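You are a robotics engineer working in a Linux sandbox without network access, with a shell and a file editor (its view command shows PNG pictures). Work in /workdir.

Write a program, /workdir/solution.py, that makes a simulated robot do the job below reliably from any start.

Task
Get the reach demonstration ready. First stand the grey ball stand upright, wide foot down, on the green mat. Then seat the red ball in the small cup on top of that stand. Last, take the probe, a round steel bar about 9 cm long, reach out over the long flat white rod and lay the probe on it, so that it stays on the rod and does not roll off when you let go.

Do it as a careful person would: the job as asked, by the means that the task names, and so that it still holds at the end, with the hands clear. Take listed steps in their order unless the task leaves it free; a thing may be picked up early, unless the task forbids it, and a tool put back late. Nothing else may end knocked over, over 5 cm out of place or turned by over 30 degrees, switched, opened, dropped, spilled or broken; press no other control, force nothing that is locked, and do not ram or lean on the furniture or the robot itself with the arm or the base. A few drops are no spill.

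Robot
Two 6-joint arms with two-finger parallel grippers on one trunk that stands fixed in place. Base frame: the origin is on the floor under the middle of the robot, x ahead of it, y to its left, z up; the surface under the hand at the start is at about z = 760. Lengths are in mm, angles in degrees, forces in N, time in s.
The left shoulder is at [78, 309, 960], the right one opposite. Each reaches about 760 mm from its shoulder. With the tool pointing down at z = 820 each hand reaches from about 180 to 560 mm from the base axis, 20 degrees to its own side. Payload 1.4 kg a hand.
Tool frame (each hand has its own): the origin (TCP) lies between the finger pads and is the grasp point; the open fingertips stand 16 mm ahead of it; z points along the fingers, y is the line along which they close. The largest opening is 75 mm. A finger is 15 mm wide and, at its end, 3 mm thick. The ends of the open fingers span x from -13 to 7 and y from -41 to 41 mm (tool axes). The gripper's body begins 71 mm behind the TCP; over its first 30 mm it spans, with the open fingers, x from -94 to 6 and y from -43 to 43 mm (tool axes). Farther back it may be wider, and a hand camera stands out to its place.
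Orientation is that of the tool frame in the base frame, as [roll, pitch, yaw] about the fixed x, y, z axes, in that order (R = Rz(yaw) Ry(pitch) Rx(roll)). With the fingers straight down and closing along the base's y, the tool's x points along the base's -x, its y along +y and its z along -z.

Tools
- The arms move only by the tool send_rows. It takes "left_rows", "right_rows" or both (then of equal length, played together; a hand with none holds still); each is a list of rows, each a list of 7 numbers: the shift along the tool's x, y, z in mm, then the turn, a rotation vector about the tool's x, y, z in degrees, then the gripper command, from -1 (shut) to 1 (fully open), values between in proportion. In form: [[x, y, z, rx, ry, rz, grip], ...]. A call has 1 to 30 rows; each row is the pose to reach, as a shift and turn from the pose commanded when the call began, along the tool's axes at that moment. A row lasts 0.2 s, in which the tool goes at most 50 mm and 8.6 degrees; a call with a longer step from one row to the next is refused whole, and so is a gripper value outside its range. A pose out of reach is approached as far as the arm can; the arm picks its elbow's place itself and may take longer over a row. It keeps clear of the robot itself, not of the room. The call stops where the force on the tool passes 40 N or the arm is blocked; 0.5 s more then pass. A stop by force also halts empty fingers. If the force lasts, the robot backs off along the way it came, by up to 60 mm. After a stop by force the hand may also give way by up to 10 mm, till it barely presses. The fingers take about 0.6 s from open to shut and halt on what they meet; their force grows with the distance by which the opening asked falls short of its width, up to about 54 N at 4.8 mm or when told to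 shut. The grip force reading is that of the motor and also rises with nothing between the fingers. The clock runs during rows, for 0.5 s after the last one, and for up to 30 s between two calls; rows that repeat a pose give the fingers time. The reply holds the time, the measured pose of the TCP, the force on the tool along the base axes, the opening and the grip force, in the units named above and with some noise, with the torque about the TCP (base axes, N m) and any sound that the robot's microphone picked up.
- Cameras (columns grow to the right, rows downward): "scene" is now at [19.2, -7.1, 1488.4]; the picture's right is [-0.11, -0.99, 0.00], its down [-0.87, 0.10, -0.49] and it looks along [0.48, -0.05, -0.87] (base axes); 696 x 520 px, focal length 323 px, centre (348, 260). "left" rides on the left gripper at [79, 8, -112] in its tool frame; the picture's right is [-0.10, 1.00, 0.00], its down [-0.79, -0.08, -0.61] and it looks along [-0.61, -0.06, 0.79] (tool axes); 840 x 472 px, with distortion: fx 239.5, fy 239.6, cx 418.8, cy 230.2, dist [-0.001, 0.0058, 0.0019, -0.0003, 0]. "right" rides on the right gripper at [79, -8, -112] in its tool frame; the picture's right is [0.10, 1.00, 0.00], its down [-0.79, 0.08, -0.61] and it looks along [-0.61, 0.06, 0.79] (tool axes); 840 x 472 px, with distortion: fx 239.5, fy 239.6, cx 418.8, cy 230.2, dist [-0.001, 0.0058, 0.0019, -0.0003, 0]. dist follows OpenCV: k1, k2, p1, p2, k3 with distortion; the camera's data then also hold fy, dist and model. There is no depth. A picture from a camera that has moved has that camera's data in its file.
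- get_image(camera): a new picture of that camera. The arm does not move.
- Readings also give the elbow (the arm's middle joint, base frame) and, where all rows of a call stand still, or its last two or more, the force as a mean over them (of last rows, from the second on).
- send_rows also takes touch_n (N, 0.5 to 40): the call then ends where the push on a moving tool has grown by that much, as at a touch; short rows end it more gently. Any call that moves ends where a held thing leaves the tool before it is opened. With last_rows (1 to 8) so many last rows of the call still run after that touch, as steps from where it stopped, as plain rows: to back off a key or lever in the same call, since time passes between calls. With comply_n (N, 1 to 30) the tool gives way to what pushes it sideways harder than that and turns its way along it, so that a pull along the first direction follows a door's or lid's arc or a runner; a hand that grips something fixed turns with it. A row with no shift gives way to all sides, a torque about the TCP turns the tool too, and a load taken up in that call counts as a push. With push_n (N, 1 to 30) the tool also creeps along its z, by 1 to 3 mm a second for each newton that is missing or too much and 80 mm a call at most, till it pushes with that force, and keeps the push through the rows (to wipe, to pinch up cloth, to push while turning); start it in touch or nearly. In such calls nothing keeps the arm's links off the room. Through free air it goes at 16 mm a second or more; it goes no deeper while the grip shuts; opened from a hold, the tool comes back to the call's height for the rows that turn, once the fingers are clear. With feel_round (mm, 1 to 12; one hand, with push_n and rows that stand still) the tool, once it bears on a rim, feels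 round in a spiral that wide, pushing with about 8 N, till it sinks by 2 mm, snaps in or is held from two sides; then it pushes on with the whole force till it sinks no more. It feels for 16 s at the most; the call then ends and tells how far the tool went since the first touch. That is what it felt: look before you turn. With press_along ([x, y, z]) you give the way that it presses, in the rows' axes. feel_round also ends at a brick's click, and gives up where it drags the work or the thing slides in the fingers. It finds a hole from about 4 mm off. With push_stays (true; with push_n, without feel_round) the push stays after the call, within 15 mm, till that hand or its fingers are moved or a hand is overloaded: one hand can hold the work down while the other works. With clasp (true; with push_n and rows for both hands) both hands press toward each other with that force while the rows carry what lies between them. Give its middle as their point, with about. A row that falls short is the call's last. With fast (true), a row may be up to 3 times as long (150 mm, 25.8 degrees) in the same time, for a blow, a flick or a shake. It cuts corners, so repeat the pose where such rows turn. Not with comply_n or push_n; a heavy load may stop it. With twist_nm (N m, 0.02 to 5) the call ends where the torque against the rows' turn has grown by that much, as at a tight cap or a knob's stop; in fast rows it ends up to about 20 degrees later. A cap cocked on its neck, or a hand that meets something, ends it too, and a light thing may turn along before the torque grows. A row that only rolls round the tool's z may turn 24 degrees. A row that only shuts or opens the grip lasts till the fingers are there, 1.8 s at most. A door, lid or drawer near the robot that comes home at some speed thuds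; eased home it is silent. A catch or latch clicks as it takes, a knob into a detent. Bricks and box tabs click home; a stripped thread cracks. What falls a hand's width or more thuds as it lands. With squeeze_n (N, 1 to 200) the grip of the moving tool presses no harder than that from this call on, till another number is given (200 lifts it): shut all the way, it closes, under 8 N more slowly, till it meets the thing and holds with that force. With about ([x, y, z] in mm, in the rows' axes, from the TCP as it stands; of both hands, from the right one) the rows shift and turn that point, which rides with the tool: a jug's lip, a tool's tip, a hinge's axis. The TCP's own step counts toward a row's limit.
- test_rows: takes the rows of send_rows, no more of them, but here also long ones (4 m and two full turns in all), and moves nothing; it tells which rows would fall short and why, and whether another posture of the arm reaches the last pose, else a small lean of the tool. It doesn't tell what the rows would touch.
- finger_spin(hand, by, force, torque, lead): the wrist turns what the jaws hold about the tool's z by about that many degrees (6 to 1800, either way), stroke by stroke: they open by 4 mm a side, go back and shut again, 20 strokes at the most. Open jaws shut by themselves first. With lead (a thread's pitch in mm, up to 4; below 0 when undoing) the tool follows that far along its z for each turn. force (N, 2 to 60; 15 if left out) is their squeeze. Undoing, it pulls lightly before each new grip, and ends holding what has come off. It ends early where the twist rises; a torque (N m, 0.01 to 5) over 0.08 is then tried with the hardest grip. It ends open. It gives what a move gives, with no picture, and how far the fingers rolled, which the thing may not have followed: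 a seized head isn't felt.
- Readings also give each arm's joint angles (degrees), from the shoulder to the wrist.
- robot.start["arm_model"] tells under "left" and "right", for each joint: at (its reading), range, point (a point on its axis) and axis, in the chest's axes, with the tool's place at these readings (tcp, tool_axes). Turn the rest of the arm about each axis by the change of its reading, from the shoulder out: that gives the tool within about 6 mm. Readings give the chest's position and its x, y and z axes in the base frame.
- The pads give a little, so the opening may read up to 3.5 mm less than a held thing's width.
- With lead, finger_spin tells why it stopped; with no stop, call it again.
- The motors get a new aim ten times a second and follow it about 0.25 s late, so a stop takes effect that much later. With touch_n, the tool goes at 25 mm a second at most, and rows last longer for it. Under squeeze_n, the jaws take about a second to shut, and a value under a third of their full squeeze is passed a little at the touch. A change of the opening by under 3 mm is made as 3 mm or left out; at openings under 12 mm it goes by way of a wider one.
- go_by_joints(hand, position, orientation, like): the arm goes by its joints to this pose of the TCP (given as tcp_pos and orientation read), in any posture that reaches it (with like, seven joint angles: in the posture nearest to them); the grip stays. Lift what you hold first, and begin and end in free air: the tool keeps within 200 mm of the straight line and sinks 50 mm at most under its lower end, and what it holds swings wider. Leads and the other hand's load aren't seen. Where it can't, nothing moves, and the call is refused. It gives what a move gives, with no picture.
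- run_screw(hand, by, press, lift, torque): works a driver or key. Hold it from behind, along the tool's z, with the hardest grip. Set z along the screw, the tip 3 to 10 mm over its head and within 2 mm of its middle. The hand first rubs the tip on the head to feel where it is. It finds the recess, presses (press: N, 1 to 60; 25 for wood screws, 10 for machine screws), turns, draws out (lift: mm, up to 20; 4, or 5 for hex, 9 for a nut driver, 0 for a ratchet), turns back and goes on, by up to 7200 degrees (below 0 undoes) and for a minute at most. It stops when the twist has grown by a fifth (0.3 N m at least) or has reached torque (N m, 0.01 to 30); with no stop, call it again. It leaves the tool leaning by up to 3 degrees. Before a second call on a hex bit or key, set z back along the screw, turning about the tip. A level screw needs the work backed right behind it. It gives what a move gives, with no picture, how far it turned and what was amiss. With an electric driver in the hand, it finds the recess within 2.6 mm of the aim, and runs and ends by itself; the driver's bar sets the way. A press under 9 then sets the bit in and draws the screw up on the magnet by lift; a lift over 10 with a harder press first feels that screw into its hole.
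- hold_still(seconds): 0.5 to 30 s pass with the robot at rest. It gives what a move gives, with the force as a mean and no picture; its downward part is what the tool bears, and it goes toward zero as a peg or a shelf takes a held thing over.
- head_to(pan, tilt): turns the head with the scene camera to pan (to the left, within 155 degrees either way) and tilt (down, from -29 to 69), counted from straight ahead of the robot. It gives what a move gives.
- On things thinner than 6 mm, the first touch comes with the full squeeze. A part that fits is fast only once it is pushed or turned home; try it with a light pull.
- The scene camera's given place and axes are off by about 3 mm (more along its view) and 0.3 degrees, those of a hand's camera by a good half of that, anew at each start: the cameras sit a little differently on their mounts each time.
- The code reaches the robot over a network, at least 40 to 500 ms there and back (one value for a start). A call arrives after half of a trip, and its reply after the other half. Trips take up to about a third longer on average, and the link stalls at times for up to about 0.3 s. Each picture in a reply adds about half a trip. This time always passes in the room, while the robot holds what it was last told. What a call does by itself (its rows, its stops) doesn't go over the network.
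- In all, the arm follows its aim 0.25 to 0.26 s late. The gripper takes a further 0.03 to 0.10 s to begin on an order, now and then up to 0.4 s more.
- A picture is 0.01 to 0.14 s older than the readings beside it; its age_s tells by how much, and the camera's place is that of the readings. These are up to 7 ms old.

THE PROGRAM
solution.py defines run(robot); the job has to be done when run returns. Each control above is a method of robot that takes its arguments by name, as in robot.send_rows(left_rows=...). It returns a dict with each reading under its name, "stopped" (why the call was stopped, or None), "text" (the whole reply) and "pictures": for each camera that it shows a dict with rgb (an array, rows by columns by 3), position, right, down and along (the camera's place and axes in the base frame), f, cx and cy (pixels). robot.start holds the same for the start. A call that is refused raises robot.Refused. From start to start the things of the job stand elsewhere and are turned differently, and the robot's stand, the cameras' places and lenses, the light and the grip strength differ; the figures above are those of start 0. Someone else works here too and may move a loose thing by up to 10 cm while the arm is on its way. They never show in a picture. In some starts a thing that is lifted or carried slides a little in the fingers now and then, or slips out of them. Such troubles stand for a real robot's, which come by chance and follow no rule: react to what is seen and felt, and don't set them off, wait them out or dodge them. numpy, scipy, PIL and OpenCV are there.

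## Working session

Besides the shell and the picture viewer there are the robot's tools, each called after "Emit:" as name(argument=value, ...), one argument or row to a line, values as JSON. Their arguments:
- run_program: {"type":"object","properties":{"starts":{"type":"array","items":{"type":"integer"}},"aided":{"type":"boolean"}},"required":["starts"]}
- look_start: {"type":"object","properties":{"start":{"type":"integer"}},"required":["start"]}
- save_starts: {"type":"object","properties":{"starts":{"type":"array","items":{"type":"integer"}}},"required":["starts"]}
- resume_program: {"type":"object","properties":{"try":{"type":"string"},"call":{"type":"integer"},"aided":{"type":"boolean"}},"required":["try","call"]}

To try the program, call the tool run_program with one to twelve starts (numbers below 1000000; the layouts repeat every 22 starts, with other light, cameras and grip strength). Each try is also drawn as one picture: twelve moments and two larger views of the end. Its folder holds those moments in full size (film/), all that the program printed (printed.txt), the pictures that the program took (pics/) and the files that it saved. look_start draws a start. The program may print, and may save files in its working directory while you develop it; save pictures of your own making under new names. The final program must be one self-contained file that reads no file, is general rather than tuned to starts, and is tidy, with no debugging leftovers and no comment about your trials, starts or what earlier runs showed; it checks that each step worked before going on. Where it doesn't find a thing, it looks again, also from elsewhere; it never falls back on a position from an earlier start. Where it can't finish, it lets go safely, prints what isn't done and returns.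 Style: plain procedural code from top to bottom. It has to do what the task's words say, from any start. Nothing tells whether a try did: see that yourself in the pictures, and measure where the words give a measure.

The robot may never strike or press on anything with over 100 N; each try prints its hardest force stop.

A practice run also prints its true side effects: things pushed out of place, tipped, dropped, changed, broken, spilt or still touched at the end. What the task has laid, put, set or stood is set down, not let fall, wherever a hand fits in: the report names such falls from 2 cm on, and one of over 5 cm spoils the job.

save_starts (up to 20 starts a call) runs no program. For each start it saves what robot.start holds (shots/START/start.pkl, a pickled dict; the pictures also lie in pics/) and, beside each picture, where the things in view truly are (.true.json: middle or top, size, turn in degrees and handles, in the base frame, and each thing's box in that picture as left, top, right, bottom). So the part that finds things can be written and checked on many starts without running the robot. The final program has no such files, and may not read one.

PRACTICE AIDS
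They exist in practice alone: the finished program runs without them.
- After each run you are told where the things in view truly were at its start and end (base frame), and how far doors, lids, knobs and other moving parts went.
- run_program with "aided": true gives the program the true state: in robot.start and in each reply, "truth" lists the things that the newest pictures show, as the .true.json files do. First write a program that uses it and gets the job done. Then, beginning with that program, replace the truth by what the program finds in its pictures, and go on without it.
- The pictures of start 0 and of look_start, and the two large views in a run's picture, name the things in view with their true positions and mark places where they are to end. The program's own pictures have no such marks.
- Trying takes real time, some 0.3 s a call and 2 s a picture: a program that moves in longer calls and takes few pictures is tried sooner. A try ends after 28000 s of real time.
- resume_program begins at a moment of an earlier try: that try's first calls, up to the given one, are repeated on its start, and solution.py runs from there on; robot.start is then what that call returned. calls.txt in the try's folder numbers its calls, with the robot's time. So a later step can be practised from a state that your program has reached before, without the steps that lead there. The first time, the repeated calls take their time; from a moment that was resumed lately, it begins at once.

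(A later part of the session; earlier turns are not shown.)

```bash
cd /workdir/dev; wc -l src/*; cat mk.sh; cat src/p1_head.py; cat src/p2_vision.py
```

```text
  146 src/p1_head.py
  323 src/p2_vision.py
  168 src/p3_arm.py
  113 src/p4_move.py
   98 src/p5_plan.py
  326 src/p6_job.py
 1174 total
#!/bin/bash
cd /workdir/dev; cat src/p*.py > ../solution.py; [ "$1" = final ] || cat wrap.py >> ../solution.py; python -c "import ast;ast.parse(open('/workdir/solution.py').read())" && wc ../solution.py
"""Set up the reach demonstration: stand on the mat, ball in its cup, probe on the rod.

The scene camera finds the things roughly. The arms' readings are off by millimetres and
degrees, so every hand picture is first fitted to the mat's edges and grid, which tells where
the hand truly is, and the thing is then measured in that same picture.

Lengths are in mm and angles in degrees. A pose is [x, y, z, yaw, pitch, roll] of the TCP: all
angles 0 is fingers down with the hand camera on the robot's side, and pitch points them ahead.
"""
import cv2
import numpy as np
from scipy import ndimage
from scipy.spatial.transform import Rotation

# The things
TABLE_Z = 760.0
MAT_Z = TABLE_Z + 3
MAT_HALF = np.array([225.0, 151.0])
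GRID_PITCH = 10.04
GRID_PHASE = np.array([0.5, 0.0])
FOOT_R, COLUMN_R, STAND_H = 26.0, 12.0, 62.0
BALL_R = 12.5
SEAT_H = STAND_H + 8.7
PROBE_R, PROBE_HALF = 8.0, 44.0
ROD_HALF, ROD_FLOOR_Z, ROD_TOP_Z = 227.0, TABLE_Z + 4, TABLE_Z + 8

# The robot
SIDE = {"left": 1, "right": -1}
SHOULDER_Z = 960.0
UPPER_ARM, FOREARM, FOREARM_BEND = 264.0, 252.24, 13.76
WRIST_LINK = 74.0
WRIST_TO_TCP = np.array([44.0, 0.0, 166.3])
FINGERS_DOWN = np.diag([-1.0, 1.0, -1.0])
JOINT_LOW = np.array([-145.0, -85.0, FOREARM_BEND, -88.0, -88.0, -118.0])
JOINT_HIGH = np.array([145.0, 115.0, 175.0, 88.0, 88.0, 118.0])
JOINT_FRICTION = np.array([0.22, 0.75, 0.35, 0.2, 0.3, 0.22])
FULL_OPENING = 75.0
TIP_AHEAD = 16.0
TIP_CORNER = np.array([6.5, 39.3, TIP_AHEAD])
HAND_SPHERES = [[85, 0, -118, 26], [35, 0, -130, 16], [-20, -25, -85, 26], [-20, 25, -85, 26], [-65, -18, -88, 30],
                [-65, 18, -88, 30], [-44, 0, -130, 36], [-44, 0, -175, 42], [-95, 0, -180, 38], [-44, 0, -235, 45]]

# The way of working
TUCKED_REACH, TUCKED_Z = 240.0, 1000.0
HOVER = 90.0
CARRY_LIFT = 18.0
CELL, TALLEST_Z = 8.0, TABLE_Z + 175
ROUNDS = 6

# For each grip: the opening before it, the thing's width, how far the fingertips dip below the gripped
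# point, how exact the hand has to be, how far it presses on in setting down, and how far it then opens.
STAND_GRIP = {"opening": 75, "width": 24, "dip": 16, "tolerance": 3.0, "press": 4, "release": 51}
BALL_GRIP = {"opening": 55, "width": 25, "dip": 9, "tolerance": 2.2, "press": 0, "release": 20}
PROBE_GRIP = {"opening": 38, "width": 16, "dip": 8, "tolerance": 3.0, "press": 4, "release": 7}


# ---------------------------------------------------------------- geometry

def turn(axis, degrees):
    """Rotation matrix, or an array of them, about the axis "x", "y" or "z"."""
    angle = np.radians(np.asarray(degrees, float))
    k = "xyz".index(axis)
    i, j = (k + 1) % 3, (k + 2) % 3
    m = np.zeros(angle.shape + (3, 3))
    m[..., k, k] = 1
    m[..., i, i] = m[..., j, j] = np.cos(angle)
    m[..., j, i] = np.sin(angle)
    m[..., i, j] = -np.sin(angle)
    return m


def wrap(degrees, period=360.0):
    return (degrees + period / 2) % period - period / 2


def bearing(vector):
    return np.degrees(np.arctan2(vector[..., 1], vector[..., 0]))


def toward(degrees):
    """Level unit vector in that direction."""
    return turn("z", degrees)[..., 0]


def length(vector):
    return np.linalg.norm(vector, axis=-1)


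def tool_axes(pose):
    return turn("z", pose[..., 3]) @ turn("x", pose[..., 5]) @ turn("y", -pose[..., 4]) @ FINGERS_DOWN


def pose_from(place, axes):
    yaw, roll, pitch = Rotation.from_matrix(axes @ FINGERS_DOWN).as_euler("ZXY", degrees=True)
    return np.r_[place, yaw, -pitch, roll]


def shifted(pose, shift):
    moved = np.array(pose, float)
    moved[..., :3] += shift
    return moved


def arm_base(hand):
    return np.array([60.0, 300.0 * SIDE[hand], SHOULDER_Z])


def forward(hand, joints):
    """TCP, tool axes and the axis of each of the six joints."""
    links = [(arm_base(hand), "z", 0), ([20, 0, 0], "y", 0), ([0, 0, UPPER_ARM], "y", -90),
             ([245, 0, 60], "y", -90), ([0, 0, -WRIST_LINK], "x", 0), ([0, 0, 0], "z", 0)]
    place, frame, axes = np.zeros(joints.shape[:-1] + (3,)), np.eye(3), []
    for k, (link, axis, zero) in enumerate(links):
        place = place + frame @ np.array(link, float)
        frame = frame @ turn(axis, joints[..., k] + zero)
        axes.append(frame[..., "xyz".index(axis)])
    frame = frame @ FINGERS_DOWN
    return place + frame @ WRIST_TO_TCP, frame, np.stack(axes, -2)


def inverse(hand, place, axes):
    """Joint angles with the elbow up. Out of reach, the elbow comes out beyond its limit."""
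    wrist = place - axes @ WRIST_TO_TCP - arm_base(hand)
    heading = bearing(wrist)
    m = turn("z", -heading) @ axes @ FINGERS_DOWN
    lean = np.arctan2(m[..., 0, 2], m[..., 2, 2])
    sideways = -np.arcsin(np.clip(m[..., 1, 2], -1, 1))
    spin = np.arctan2(m[..., 1, 0], m[..., 1, 1])
    out = length(wrist[..., :2]) - 20 + WRIST_LINK * np.sin(lean)
    up = wrist[..., 2] + WRIST_LINK * np.cos(lean)
    span = np.hypot(out, up)
    bend = np.arccos(np.clip((span ** 2 - UPPER_ARM ** 2 - FOREARM ** 2) / (2 * UPPER_ARM * FOREARM), -1, 1))
    shoulder = np.arctan2(out, up) - np.arctan2(FOREARM * np.sin(bend), UPPER_ARM + FOREARM * np.cos(bend))
    elbow = bend + np.radians(FOREARM_BEND)
    joints = np.degrees(np.stack([shoulder, elbow, lean - shoulder - elbow + np.pi, sideways, spin], -1))
    joints[..., 1] -= np.maximum(span - UPPER_ARM - FOREARM, 0)
    return np.concatenate([heading[..., None], joints], -1)


def joint_room(joints):
    """Degrees left to the nearest joint limit; the elbow has to stay well bent."""
    room = np.minimum(joints - JOINT_LOW, JOINT_HIGH - joints)
    room[..., 2] = (room[..., 2] - 8) / 3
    return room.min(-1)


# ---------------------------------------------------------------- pictures

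def make_view(picture):
    """An undistorted picture, scaled so that the table is about 1 in every colour, and its camera."""
    lens = np.array([[picture["f"], 0, picture["cx"]], [0, picture.get("fy", picture["f"]), picture["cy"]], [0, 0, 1]])
    distortion = np.array(picture.get("dist", np.zeros(5)), float)
    rgb = np.asarray(picture["rgb"], np.float32)
    seen = cv2.undistort(np.ones(rgb.shape[:2], np.float32), lens, distortion) > 0.99
    rgb = cv2.GaussianBlur(cv2.undistort(rgb, lens, distortion), (0, 0), 0.6)
    level = rgb.min(2)
    low, high = np.percentile(level, [70, 90])
    rgb /= rgb[(level >= low) & (level <= high)].mean(0) + 1
    u, _, v = np.linalg.svd(np.array([picture["right"], picture["down"], picture["along"]], float).T)
    r, g, b = cv2.split(cv2.GaussianBlur(rgb, (0, 0), 1))
    return {"rgb": rgb, "lens": lens, "axes": u @ v, "eye": np.array(picture["position"], float),
            "seen": ndimage.binary_erosion(seen, iterations=3).astype(np.float32),
            "green": (g - r > 0.25 * (g + r + 0.07)) & (g > 0.6 * b)}


def project(view, points):
    local = (points - view["eye"]) @ view["axes"]
    return (local / np.maximum(local[..., 2:], 1)) @ view["lens"][:2].T


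def rays(view, pixels):
    """Directions, in the camera's axes, in which these pixels look."""
    return np.concatenate([pixels, np.ones(pixels.shape[:-1] + (1,))], -1) @ np.linalg.inv(view["lens"]).T


def on_plane(view, pixels, z):
    way = rays(view, pixels) @ view["axes"].T
    return view["eye"] + way * (z - view["eye"][2]) / np.minimum(way[..., 2:], -1e-3)


def sample(image, pixels):
    flat = pixels.reshape(-1, 2)
    values = ndimage.map_coordinates(image, [flat[:, 1], flat[:, 0]], order=1, prefilter=False)
    return values.reshape(pixels.shape[:-1])


def slopes(image, blur):
    return [ndimage.gaussian_filter(image, blur, order=order) for order in ((0, 1), (1, 0))]


def from_above(view, image, centre, yaw, half, step):
    """The image laid on the level plane through centre, with its columns running along yaw."""
    count = np.round(np.array(half) / step).astype(int)
    along, across = step * toward(yaw), step * toward(yaw + 90)
    corner = centre - count[0] * along - count[1] * across
    warp = view["lens"] @ view["axes"].T @ np.stack([along, across, corner - view["eye"]], 1)
    size = tuple(int(n) for n in 2 * count + 1)
    flat = cv2.warpPerspective(image, warp, size, flags=cv2.INTER_LINEAR | cv2.WARP_INVERSE_MAP)
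    flat[np.add.outer(warp[2, 1] * np.arange(size[1]), warp[2, 0] * np.arange(size[0])) + warp[2, 2] < 1] = 0
    return flat, lambda row, column: corner + column * along + row * across


def box_mean(image, step, size, offset=(0, 0)):
    """For each cell of a view from above, the mean over a box of that size at that offset from it."""
    cells = tuple(2 * int(s / step / 2) + 1 for s in size)
    shift = np.float32([[1, 0, -offset[0] / step], [0, 1, -offset[1] / step]])
    return cv2.warpAffine(cv2.blur(image, cells), shift, image.shape[1::-1])


def outline(mask, image):
    """Sub-pixel edge points round a mask, their outward normals and the image's value just outside."""
    mask = mask.astype(np.uint8)
    rows, columns = np.nonzero(mask - cv2.erode(mask, np.ones((3, 3), np.uint8)))
    normals = -np.stack([s[rows, columns] for s in slopes(mask.astype(np.float32), 2)], 1)
    normals /= length(normals)[:, None] + 1e-9
    points = np.stack([columns, rows], 1).astype(float)
    offsets = np.arange(-2.5, 5.1, 0.5)
    profile = sample(image, points[:, None] + offsets[:, None] * normals[:, None])
    rise = np.maximum(np.diff(profile), 0) ** 3 + 1e-12
    middle = rise @ (offsets[1:] - 0.25) / rise.sum(1)
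    return points + middle[:, None] * normals, normals, profile[:, -1]


# ---------------------------------------------------------------- the mat

def on_mat(mat, points):
    """Points in the mat's own axes: along its length, and across."""
    return ((points - mat["centre"]) @ turn("z", mat["yaw"]))[..., :2]


def inside_mat(mat, points):
    """How far points lie inside the mat's edge."""
    return (MAT_HALF - np.abs(on_mat(mat, points))).min(-1)


def mat_edges(view):
    """Pixels where the mat borders on the bright table, and their outward normals."""
    green = cv2.morphologyEx(view["green"].astype(np.uint8), cv2.MORPH_OPEN, np.ones((3, 3), np.uint8))
    points, normals, outside = outline(green, view["rgb"][..., 0])
    keep = (outside > 0.5) & (sample(view["seen"], points) > 0.99)
    return points[keep], normals[keep]


def grid_lines(view):
    """Pixels on the mat's bright grid lines, and their normals."""
    image = np.log(view["rgb"][..., 1] + view["rgb"][..., 2] + 0.1)
    dx, dy, xx, xy, yy = (ndimage.gaussian_filter(image, 0.9, order=o) for o in ((0, 1), (1, 0), (0, 2), (1, 1), (2, 0)))
    spread = np.hypot((xx - yy) / 2, xy)
    curve = (xx + yy) / 2 - spread
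    angle = (np.arctan2(2 * xy, xx - yy) + np.pi) / 2
    shift = (dx * np.cos(angle) + dy * np.sin(angle)) / np.maximum(-curve, 1e-6)
    inner = cv2.erode(view["green"].astype(np.uint8), np.ones((5, 5), np.uint8)) * view["seen"] > 0
    rows, columns = np.nonzero(inner & (curve < -0.013) & (np.abs(shift) < 0.55) & (np.abs(curve + 2 * spread) < -0.35 * curve))
    normals = np.stack([np.cos(angle[rows, columns]), np.sin(angle[rows, columns])], 1)
    return np.stack([columns, rows], 1) + normals * shift[rows, columns, None], normals


def find_mat(view):
    """The mat in a scene picture. Its "whole" tells whether enough of its edge was in view."""
    count, labels, stats, _ = cv2.connectedComponentsWithStats(view["green"].astype(np.uint8))
    if count < 2 or stats[1:, cv2.CC_STAT_AREA].max() < 500:
        return None
    rows, columns = np.nonzero(labels == 1 + stats[1:, cv2.CC_STAT_AREA].argmax())
    area = on_plane(view, np.stack([columns, rows], 1).astype(float), MAT_Z)
    centre, size, yaw = cv2.minAreaRect(area[:, :2].astype(np.float32))
    mat = {"centre": np.r_[centre, MAT_Z], "yaw": yaw + 90 * (size[0] < size[1])}
    edge = on_plane(view, mat_edges(view)[0], MAT_Z)
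    for tolerance in (15, 8, 5, 5):
        local = on_mat(mat, edge)
        beyond = np.abs(local) - MAT_HALF
        side, gap = beyond.argmax(1), beyond.max(1)
        normal = np.sign(local) * np.eye(2)[side]
        near = np.abs(gap) < tolerance
        slope = np.c_[normal, local[:, 0] * normal[:, 1] - local[:, 1] * normal[:, 0], np.ones(len(gap))]
        dx, dy, spin, _ = np.linalg.lstsq(slope[near], gap[near], rcond=None)[0]
        mat = {"centre": mat["centre"] + turn("z", mat["yaw"]) @ [dx, dy, 0], "yaw": mat["yaw"] + np.degrees(spin)}
    sides = [(near & (normal @ way > 0)).sum() for way in ([1, 0], [-1, 0], [0, 1], [0, -1])]
    mat["whole"] = sorted(sides)[1] > 30 and np.abs(np.sort(size) - 2 * np.sort(MAT_HALF)).max() < 30
    return mat


# ---------------------------------------------------------------- the other things

def red_balls(view):
    """Centre of every round red patch, placed by the ball's known size."""
    r, g, b = cv2.split(view["rgb"])
    redness = r - np.maximum(g, b)
    red = (redness > 0.4 * r + 0.04) & (g < 1.6 * b + 0.1) & (b < 1.6 * g + 0.1)
    count, labels, stats, _ = cv2.connectedComponentsWithStats(red.astype(np.uint8))
    balls = []
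    for k in 1 + np.flatnonzero(stats[1:, cv2.CC_STAT_AREA] >= 20):
        left, top, width, height, _ = stats[k]
        left, top = max(left - 8, 0), max(top - 8, 0)
        window = np.s_[top:top + height + 16, left:left + width + 16]
        points = outline(ndimage.binary_fill_holes(labels[window] == k), -redness[window])[0] + [left, top]
        ways = rays(view, points)
        ways /= length(ways)[:, None]
        weight = 1e-3 + sample(view["seen"], points)
        for tolerance in (3, 2, 1, 0.6, 0.6, 0.6):
            axis = np.linalg.lstsq(ways * weight[:, None], weight, rcond=None)[0]
            radius = np.arccos(min(1 / length(axis), 1 - 1e-6))
            gap = (np.arccos(np.clip(ways @ axis / length(axis), -1, 1)) - radius) * view["lens"][0, 0]
            weight = (1e-3 + sample(view["seen"], points)) / (1 + (np.minimum(gap, 0) / tolerance) ** 2)
        if np.mean(np.abs(gap) < 1) > 0.4:
            balls.append(view["eye"] + view["axes"] @ axis / length(axis) * BALL_R / np.sin(radius))
    return balls


def find_ball(view, mat, near, within):
    """The red ball that lies on the mat or the table closest to that place."""
    found = []
    for centre in red_balls(view):
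        way = centre - view["eye"]
        lying = on_plane(view, project(view, centre), MAT_Z + BALL_R)
        if inside_mat(mat, lying) < 0:
            lying = on_plane(view, project(view, centre), TABLE_Z + BALL_R)
        if abs(length(lying - view["eye"]) / length(way) - 1) < 0.06 + length(way) / 5000:
            found.append(lying)
    found = [ball for ball in found if length(ball - near) < within]
    return {"centre": min(found, key=lambda ball: length(ball - near))} if found else None


def edge_match(view, slope, points, outward, faint):
    """How well the picture's edges run along these outline points: 1 for all, 0 for none."""
    pixels = project(view, points)
    tangent = project(view, points + outward) - pixels
    tangent /= length(tangent)[..., None] + 1e-9
    dx, dy = sample(slope[0], pixels), sample(slope[1], pixels)
    along = dx * tangent[..., 0] + dy * tangent[..., 1]
    match = (dx ** 2 + dy ** 2 - 2 * along ** 2) / (dx ** 2 + dy ** 2 + faint ** 2)
    return (match * sample(view["seen"], pixels)).mean(-1)


def stand_match(view, slope, feet, tops, faint):
    """Edge match of stands with their foot's and their rim's centre at these places."""
    ring = toward(np.arange(0, 360, 18))
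    runs = ring @ turn("z", 90).T
    axis = tops - feet
    side = np.cross(axis, feet - view["eye"])
    side *= COLUMN_R / length(side)[:, None]
    column = np.stack([feet + h * axis + s * side for h in (0.45, 0.6, 0.75, 0.9) for s in (-1, 1)], 1)
    return (0.5 * edge_match(view, slope, feet[:, None] + FOOT_R * ring + [0, 0, 2], runs, faint)
            + 0.3 * edge_match(view, slope, tops[:, None] + COLUMN_R * ring, runs, faint)
            + 0.2 * edge_match(view, slope, column, axis[:, None] / STAND_H, faint))


def square(half, step):
    """Level offsets that fill a square."""
    x, y = np.meshgrid(*2 * [np.arange(-half, half + step / 2, step)])
    return np.stack([x.ravel(), y.ravel(), 0 * x.ravel()], 1)


def find_stand(view, mat, near, within):
    """The upright stand near that place: the centres of its foot, of its rim and of where it is gripped."""
    r, g, b = cv2.split(view["rgb"])
    grey = ((r > 0.12) & (r < 0.75) & (g < 1.4 * r + 0.02) & (b > 0.95 * r) & (b < 1.7 * r + 0.02)) * view["seen"]
    level = np.log(r + 0.25)
    upright = np.array([0, 0, STAND_H])
    feet = near + square(within, 3)
    feet[:, 2] = TABLE_Z + (MAT_Z - TABLE_Z) * np.clip(inside_mat(mat, feet) / FOOT_R / 2 + 0.7, 0, 1)
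    feet = feet[sample(grey, project(view, feet + upright / 2)) > 0.5]
    inner = np.r_[18 * toward(np.arange(0, 360, 45)) + [0, 0, 5], np.outer([0.3, 0.5, 0.7, 0.8], upright)]
    filled = sample(grey, project(view, feet[:, None] + inner)).mean(1)
    feet, filled = feet[filled > 0.6], filled[filled > 0.6]
    if not len(feet):
        return None
    blur = max(1.0, 2 * view["lens"][0, 0] / length(near - view["eye"]))
    foot = feet[np.argmax(filled * stand_match(view, slopes(level, blur), feet, feet + upright, 0.05 / blur))]
    top, slope = foot + upright, slopes(level, 0.8)
    for step in (1.2, 0.4):
        tries = square(3 * step, step)
        shift = tries[np.argmax(stand_match(view, slope, foot + tries, top + tries, 0.08))]
        foot, top = foot + shift, top + shift
        if abs(inside_mat(mat, foot)) < FOOT_R + 8:
            top = top + tries[np.argmax(stand_match(view, slope, foot + 0 * tries, top + tries, 0.08))]
            foot = foot + tries[np.argmax(stand_match(view, slope, foot + tries, top + 0 * tries, 0.08))]
    score = stand_match(view, slope, foot[None], top[None], 0.03)[0]
    return {"foot": foot, "top": top, "centre": foot + 0.72 * (top - foot), "score": score} if score > 0.4 else None


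FAINT=0.008
def bends(level, step, blur):
    """Second derivatives of a view from above, along its rows and across them, per square mm."""
    return [ndimage.gaussian_filter(level, blur / step, order=order) / step ** 2 for order in ((0, 2), (2, 0))]


def probe_match(flat, step):
    """Views from above in which a short bar along the rows stands out from quiet surroundings."""
    level, black, seen = cv2.split(flat)
    along, across = (cv2.GaussianBlur(bend ** 2, (0, 0), 1.5 / step) for bend in bends(level, step, max(1.2, 0.7 * step)))
    busy = (along + across) / (along + across + FAINT ** 2)
    lengthwise = across / (2 * along + across + FAINT ** 2)

    def mean(image, size, offset, unseen):
        return box_mean(image * seen + unseen * (1 - seen), step, size, offset)

    body = np.minimum(*(mean(lengthwise - 2 * black, (44, 16), (s, 0), 0.3) for s in (-23, 23)))
    whole = mean(busy, (92, 18), (0, 0), 0.3)
    beside = sum(mean(busy, (88, 8), (0, s), 0.2) for s in (-18, 18))
    beyond = sum(mean(busy, (10, 16), (s, 0), 0.2) for s in (-60, 60))
    return (body + whole) / 2 - 0.3 * beside - 0.25 * beyond


def rims_match(flat, step):
    """Views from above in which two thin bright ridges run along the rows, as far apart as the rod's rims."""
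    level, _, seen = cv2.split(flat)
    ridge = np.tanh(-bends(level, step, 1.0)[1] / 0.05) * seen
    left, right = (box_mean(ridge, step, (80, 0), (0, s)) for s in (-19, 19))
    return (np.minimum(left, right) + left + right) / 3


def rod_match(flat, step):
    """Views from above in which two thin lines along the rows enclose a plain white strip."""
    level, white, seen = cv2.split(flat)
    piece = 2 * ROD_HALF - 14
    dy = box_mean(slopes(level, 1.2 / step)[1] / step, step, (30, 0))
    line = dy ** 2 / (dy ** 2 + 0.006 ** 2) * seen
    rims = np.minimum(*(box_mean(line, step, (piece, 7), (0, s)) for s in (-19, 19)))
    strip = box_mean(white * seen * (1 - line), step, (piece, 18))
    beside = sum(box_mean(line, step, (piece, 10), (0, s)) for s in (-34, 34))
    return (rims - 0.25 * beside) * strip


def best_bar(view, layers, match, near, half, step, yaws):
    """The place and yaw, first coarsely and then finely, at which a match function is highest."""
    yaw_step = yaws[1] - yaws[0]
    for _ in range(2):
        tries = []
        for yaw in yaws:
            flat, place = from_above(view, layers, near, yaw, np.add(half[0], half[1]), step)
            score = match(flat, step)
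            border = np.round(np.array(half[1]) / step).astype(int)
            score = score[border[1]:-border[1], border[0]:-border[0]]
            row, column = np.unravel_index(score.argmax(), score.shape)
            tries.append({"score": score.max(), "centre": place(row + border[1], column + border[0]), "yaw": yaw})
        best = max(tries, key=lambda bar: bar["score"])
        near, half, step = best["centre"], (np.minimum(half[0], (12, 6)), half[1]), step / 2
        yaws = best["yaw"] + yaw_step * np.linspace(-0.8, 0.8, 9)
    return best


def bar_layers(view):
    """What bars are found in: the logarithm of the red, where the picture is black, and where it is seen."""
    black = (view["rgb"].max(2) < 0.22) & ~view["green"]
    return np.dstack([np.log(view["rgb"][..., 0] + 0.25), black, cv2.erode(view["seen"], np.ones((7, 7)))]).astype(np.float32)


def find_probe(view, mat, near, within):
    """The centre and yaw of the probe near that place."""
    step = 1.2 if within < 200 else 2.0
    near = np.r_[near[:2], TABLE_Z + PROBE_R]
    probe = best_bar(view, bar_layers(view), probe_match, near, ((within, within), (70, 32)), step, np.arange(0, 180, 10))
    return probe if probe["score"] > 0.0 else None


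def find_rod(view, near):
    """The centre and yaw of the rod."""
    grey = view["rgb"].mean(2)
    layers = np.dstack([np.log(grey + 0.05), grey > 0.55, cv2.erode(view["seen"], np.ones((5, 5)))]).astype(np.float32)
    rod = best_bar(view, layers, rod_match, np.r_[near[:2], ROD_TOP_Z - 2], ((350, 350), (ROD_HALF, 45)), 2.5, np.arange(0, 180, 2))
    return rod if rod["score"] > 0.2 else None


def find_rims(view, near, yaw):
    """The middle line of the rod, seen from close by, about that place and yaw."""
    rims = best_bar(view, bar_layers(view), rims_match, np.r_[near[:2], ROD_TOP_Z], ((1, 22), (45, 25)), 0.7, yaw + np.arange(-6, 7, 1.5))
    return rims if rims["score"] > 0.0 else None
```

```bash
cd /workdir/dev; cat src/p3_arm.py src/p4_move.py
```

```text
# ---------------------------------------------------------------- where a hand truly is

def new_arm(robot, hand):
    """What is known of an arm. Its "error" is a shift of the TCP and turns about four joint axes."""
    arm = {"robot": robot, "hand": hand, "grip": 1.0, "error": np.zeros(7), "mount": np.zeros(3),
           "doubt": np.diag(np.r_[3 * [8.0], 4 * [3.0]] ** 2), "fitted_at": np.zeros(3)}
    read(arm, robot.start)
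    return arm


def read(arm, reply):
    hand = arm["hand"]
    axes = Rotation.from_euler("xyz", reply[hand + "_orientation"], degrees=True).as_matrix()
    arm["joints"] = inverse(hand, np.array(reply[hand + "_tcp_pos"], float), axes)
    arm["width"] = reply[hand + "_width"]


def twist(hand, joints, error):
    """The rotation that takes the tool from its read orientation to its true one."""
    axes = forward(hand, joints)[2][..., [0, 3, 4, 5], :]
    return Rotation.from_rotvec((error[3:] @ axes).reshape(-1, 3), degrees=True).as_matrix().reshape(axes.shape[:-2] + (3, 3))


def true_pose(arm):
    place, axes, _ = forward(arm["hand"], arm["joints"])
    return pose_from(place + arm["error"][:3], twist(arm["hand"], arm["joints"], arm["error"]) @ axes)


def joints_for(arm, poses):
    """The joint readings at which the hand truly has these poses."""
    place, axes = poses[..., :3] - arm["error"][:3], tool_axes(poses)
    joints = inverse(arm["hand"], place, axes)
    for _ in range(2):
        joints = inverse(arm["hand"], place, np.swapaxes(twist(arm["hand"], joints, arm["error"]), -1, -2) @ axes)
    return joints


def corrected(arm, view, error):
    """The view with its camera moved from the read pose by that error."""
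    place, axes, _ = forward(arm["hand"], arm["joints"])
    rotation = twist(arm["hand"], arm["joints"], error)
    lever = view["eye"] - place + axes @ arm["mount"]
    return dict(view, eye=place + error[:3] + rotation @ lever, axes=rotation @ view["axes"])


def line_gaps(view, mat, pixels, axis, value):
    """Pixels' distances from the lines on which a mat coordinate has a value, and those lines' normals."""
    plane = np.c_[turn("z", mat["yaw"])[:, :2], mat["centre"] - view["eye"]]
    back = np.linalg.inv(view["lens"] @ view["axes"].T @ plane)
    lines = back[axis] - value[..., None] * back[2]
    lines /= length(lines[..., :2])[..., None]
    return (pixels * lines[..., :2]).sum(-1) + lines[..., 2], lines[..., :2]


def nearest_edges(view, mat, pixels, normals):
    """For each pixel, the mat's edge that it lies on. An edge that faces the camera shows its lower rim."""
    axis, sign = np.array([0, 0, 1, 1]), np.array([1, -1, 1, -1])
    outside = np.maximum(sign * on_mat(mat, view["eye"])[axis] - MAT_HALF[axis], 0)
    value = sign * (MAT_HALF[axis] + outside * (MAT_Z - TABLE_Z) / (view["eye"][2] - TABLE_Z))
    gaps, ways = line_gaps(view, mat, pixels[:, None], axis, value)
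    gaps = np.where(sign * (normals @ ways.T) > 0.93, np.abs(gaps), np.inf)
    side = gaps.argmin(1)
    keep = gaps.min(1) < 60
    return pixels[keep], axis[side[keep]], value[side[keep]]


def nearest_grid(view, mat, pixels, normals):
    """For each pixel, the grid line that it lies on, where the lines are far enough apart to tell."""
    here = on_mat(mat, on_plane(view, pixels, MAT_Z))
    runs = on_mat(mat, on_plane(view, pixels + normals[:, ::-1] * [1, -1], MAT_Z)) - here
    axis = np.abs(runs).argmin(1)
    coordinate = np.take_along_axis(here, axis[:, None], 1)[:, 0]
    value = (np.round(coordinate / GRID_PITCH - GRID_PHASE[axis]) + GRID_PHASE[axis]) * GRID_PITCH
    spacing = np.abs(line_gaps(view, mat, pixels, axis, coordinate + GRID_PITCH)[0])
    keep = (np.abs(runs).min(1) < 0.2 * length(runs)) & (spacing > 4.5)
    return pixels[keep], axis[keep], value[keep]


def fit_step(arm, view, mat, error, firmness, groups):
    """One robust Gauss-Newton step. A group is matched lines, their tolerance and their total weight."""
    pull = firmness @ (arm["error"] - error)
    cameras = [corrected(arm, view, error + nudge) for nudge in np.r_[np.zeros((1, 7)), 0.01 * np.eye(7)]]
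    for lines, tolerance, worth in groups:
        gaps = np.array([line_gaps(camera, mat, *lines)[0] for camera in cameras])
        slope = (gaps[1:] - gaps[0]) / 0.01
        weight = worth / (gaps.shape[1] + 200) / (1 + (gaps[0] / tolerance) ** 2) ** 2
        firmness = firmness + (slope * weight) @ slope.T
        pull = pull - (slope * weight) @ gaps[0]
    return error + np.linalg.solve(firmness, pull), firmness


def share_within(view, mat, lines, tolerance):
    """The share of matched pixels that lie that near their lines; a few pixels count for little."""
    return (np.abs(line_gaps(view, mat, *lines)[0]) < tolerance).sum() / (len(lines[0]) + 30)


def fit_to_mat(arm, view, mat):
    """Correct the arm's error by the mat's edges and then by its grid. Tells whether the mat fitted."""
    place = forward(arm["hand"], arm["joints"])[0]
    drift = min(0.25 + length(place - arm["fitted_at"]) / 200, 1)
    arm["doubt"] = arm["doubt"] + np.diag((drift * np.r_[3 * [4.0], 4 * [0.4]]) ** 2)
    arm["fitted_at"] = place
    prior, error = np.linalg.inv(arm["doubt"]), arm["error"]
    edges, grid = mat_edges(view), grid_lines(view)
    for tolerance in (40, 20, 10, 6, 4, 3, 2, 2, 2):
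        lines = nearest_edges(corrected(arm, view, error), mat, *edges)
        error, firmness = fit_step(arm, view, mat, error, prior, [(lines, tolerance, 20)])
    if share_within(corrected(arm, view, error), mat, lines, 2.5) < 0.6:
        return False
    finer = error
    for tolerance in (3, 2, 1.5, 1, 0.7, 0.5, 0.5):
        cells = nearest_grid(corrected(arm, view, finer), mat, *grid)
        finer, firmer = fit_step(arm, view, mat, finer, prior, [(lines, 2, 20), (cells, tolerance, 300)])
    camera = corrected(arm, view, finer)
    if share_within(camera, mat, cells, 0.6) > 0.65 and share_within(camera, mat, lines, 2.5) > 0.6:
        error, firmness = finer, firmer
    arm["error"], arm["doubt"] = error, np.linalg.inv(firmness)
    return True


def mask_gripper(arm, view):
    """Take the hand's own fingers and body out of what its camera sees."""
    place, axes, _ = forward(arm["hand"], arm["joints"])
    finger = np.array([[8, 0, 17], [-9, 0, 17], [8, 5, 17], [8, 20, -35], [5, 27, -62], [-60, 27, -72], [-60, 0, -72], [7, 0, -62]])
    body = np.array([[5, -62, -62], [5, 62, -62], [0, -35, -150], [0, 35, -150]])
    for part in [(finger + [0, arm["width"] / 2, 0]) * [1, side, 1] for side in (1, -1)] + [body]:
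        pixels = project(view, place + (part - arm["mount"]) @ axes.T)
        cv2.fillConvexPoly(view["seen"], cv2.convexHull(np.round(pixels).astype(np.int32)), 0)


def take_picture(robot, camera):
    return make_view(robot.get_image(camera=camera)["pictures"][camera])


def look(arm, mat):
    """A picture from the hand's camera, with that camera's true place. Its "fitted" tells whether the mat was used."""
    view = take_picture(arm["robot"], arm["hand"])
    mask_gripper(arm, view)
    fitted = fit_to_mat(arm, view, mat)
    return dict(corrected(arm, view, arm["error"]), fitted=fitted)


def fingertip(arm, view, side):
    """The direction, in the tool's axes, in which an open fingertip shows against a plain bright ground."""
    place, axes, _ = forward(arm["hand"], arm["joints"])
    guess = project(view, place + axes @ (TIP_CORNER * [1, side, 1]))
    patch = cv2.getRectSubPix(view["rgb"][..., 0].copy(), (37, 37), tuple(guess.tolist()))
    patch = cv2.resize(patch, None, fx=4, fy=4, interpolation=cv2.INTER_CUBIC)
    bright, dark = np.median(patch), np.percentile(patch[-20:], 10)
    rows, columns = np.nonzero(patch < (bright + dark) / 2)
    if bright < max(0.5, 1.7 * dark) or not 20 < rows.min() < 115:
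        return None
    apex = np.array([columns[rows < rows.min() + 6].mean(), rows.min()])
    y, x = np.indices(patch.shape)
    ground = np.abs(x - apex[0]) > 22 + 0.9 * (y - apex[1]) - 100 * (y < apex[1] - 10)
    if patch[ground & (y < apex[1] + 36)].min() < 0.75 * bright:
        return None
    return rays(view, guess + (apex - 73.5) / 4) @ view["axes"].T @ axes


def find_mount(arm, view, tips):
    """How far the camera sits from its given place on the hand, judged by the directions of both fingertips."""
    place, axes, _ = forward(arm["hand"], arm["joints"])
    across = {side: np.eye(3) - np.outer(way, way) / (way @ way) for side, way in tips.items()}
    miss = [across[side] @ (TIP_CORNER * [1, side, 1] - (view["eye"] - place) @ axes) for side in tips]
    return np.linalg.solve(sum(across.values()) + 0.005 * np.eye(3), sum(miss))


# ---------------------------------------------------------------- moving

def between(hand, start, end, shares):
    """Poses at these shares of the way from one pose to another, swinging round the arm's base."""
    base, ends = arm_base(hand), []
    for pose in (start, end):
        out = pose[..., :2] - base[:2]
        ends.append(np.stack([length(out), bearing(out), pose[..., 2], wrap(pose[..., 3] - bearing(out)),
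                              pose[..., 4], pose[..., 5]], -1)[..., None, :])
    reach, heading, z, yaw, pitch, roll = np.moveaxis(ends[0] + np.asarray(shares)[:, None] * (ends[1] - ends[0]), -1, 0)
    place = base + reach[..., None] * toward(heading)
    return np.stack([place[..., 0], place[..., 1], z, yaw + heading, pitch, roll], -1)


def drawn_back(pose, distance):
    return shifted(pose, -distance * tool_axes(pose)[..., 2])


def tucked(hand, heading):
    """The pose, high up and near the arm's base, in which it can swing round freely."""
    place = arm_base(hand) + TUCKED_REACH * toward(heading)
    return np.stack([place[..., 0], place[..., 1], 0 * heading + TUCKED_Z, heading, 0 * heading, 0 * heading], -1)


def tucked_for(hand, pose):
    return tucked(hand, bearing(pose[..., :3] - arm_base(hand)))


def drive(arm, commands):
    """Send rows that command these joint angles in turn. Tells whether the arm went unhindered."""
    hand, rows_at = arm["hand"], [arm["command"]]
    for command in commands:
        (here, there), axes, _ = forward(hand, np.array([rows_at[-1], command]))
        angle = np.degrees(Rotation.from_matrix(axes[0].T @ axes[1]).magnitude())
        rows_at += list(np.linspace(rows_at[-1], command, 2 + int(max(length(there - here) / 46, angle / 8)))[1:])
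    for first in range(0, len(rows_at) - 1, 30):
        part = np.array(rows_at[first:first + 31])
        place, axes, _ = forward(hand, part)
        turns = Rotation.from_matrix(axes[0].T @ axes[1:]).as_rotvec(degrees=True)
        rows = np.c_[(place[1:] - place[0]) @ axes[0], turns, np.full(len(turns), arm["grip"])]
        reply = arm["robot"].send_rows(**{hand + "_rows": rows.tolist()})
        read(arm, reply)
        arm["command"] = arm["joints"] if reply["stopped"] else part[-1]
        if reply["stopped"]:
            return False
    return True


def move(arm, *poses, pace=30.0):
    """Go through these true poses at up to pace mm a row, each joint led by as much as its friction takes."""
    path = [true_pose(arm)]
    for pose in poses:
        steps = max(length(pose[:3] - path[-1][:3]) / pace, length(wrap(pose[3:] - path[-1][3:])) / 6)
        shares = (1 - np.cos(np.linspace(0, np.pi, 3 + int(1.5 * steps))[1:])) / 2
        path += list(between(arm["hand"], path[-1], pose, shares))
    joints = joints_for(arm, np.array(path))
    if joint_room(joints[1:]).min() < min(joint_room(joints[0]), 0) - 2:
        return False
    lead, commands = arm["command"] - arm["joints"], []
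    for before, after in zip(joints, joints[1:]):
        lead = np.clip(lead + 5 * (after - before), -JOINT_FRICTION, JOINT_FRICTION)
        commands.append(after + lead)
    return drive(arm, commands)


def settle(arm, pose, tolerance, tries=6):
    """Nudge the soft joints till the hand is that near the true pose. Tells whether it got there."""
    goal = joints_for(arm, pose)
    for _ in range(tries):
        if length(true_pose(arm)[:3] - pose[:3]) < tolerance:
            break
        way = np.sign(goal - arm["joints"])
        lead = np.clip(way * (arm["command"] - arm["joints"]), 0.8 * JOINT_FRICTION, 2.5 * JOINT_FRICTION)
        command = np.where(np.abs(goal - arm["joints"]) > 0.07, goal + way * lead, arm["command"])
        if not drive(arm, np.linspace(arm["command"], command, 4)[1:]):
            return False
    return length(true_pose(arm)[:3] - pose[:3]) < tolerance


def set_opening(arm, opening):
    arm["grip"] = 2 * opening / FULL_OPENING - 1
    return drive(arm, [arm["command"]])


def swing(arm, heading):
    """Go by the joints to the tucked pose at that heading."""
    hand, side = arm["hand"], SIDE[arm["hand"]]
    pose = tucked(hand, np.array(heading))
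    joints = inverse(hand, pose[:3], tool_axes(pose))
    like = [-side * joints[0], joints[1], 0, joints[2], joints[3], 90 + side * joints[4], side * joints[5]]
    orientation = Rotation.from_matrix(tool_axes(pose)).as_euler("xyz", degrees=True)
    reply = arm["robot"].go_by_joints(hand=hand, position=pose[:3].tolist(), orientation=orientation.tolist(),
                                      like=[float(angle) for angle in like])
    read(arm, reply)
    arm["command"] = arm["joints"] if reply["stopped"] else joints


def reach_out(arm, pose):
    """From a tucked pose, go to a true pose over the table."""
    swing(arm, bearing(pose[:3] - arm_base(arm["hand"])))
    return move(arm, pose, pace=40.0)


def withdraw(arm):
    """Draw the hand back along its fingers, then up and in to its tucked pose."""
    pose = true_pose(arm)
    if pose[2] < TUCKED_Z - 70:
        move(arm, drawn_back(pose, np.clip(TABLE_Z + 150 - pose[2], 10, HOVER)), pace=20.0)
        move(arm, tucked_for(arm["hand"], pose), pace=40.0)
    if arm["grip"] < 1:
        set_opening(arm, FULL_OPENING)
```

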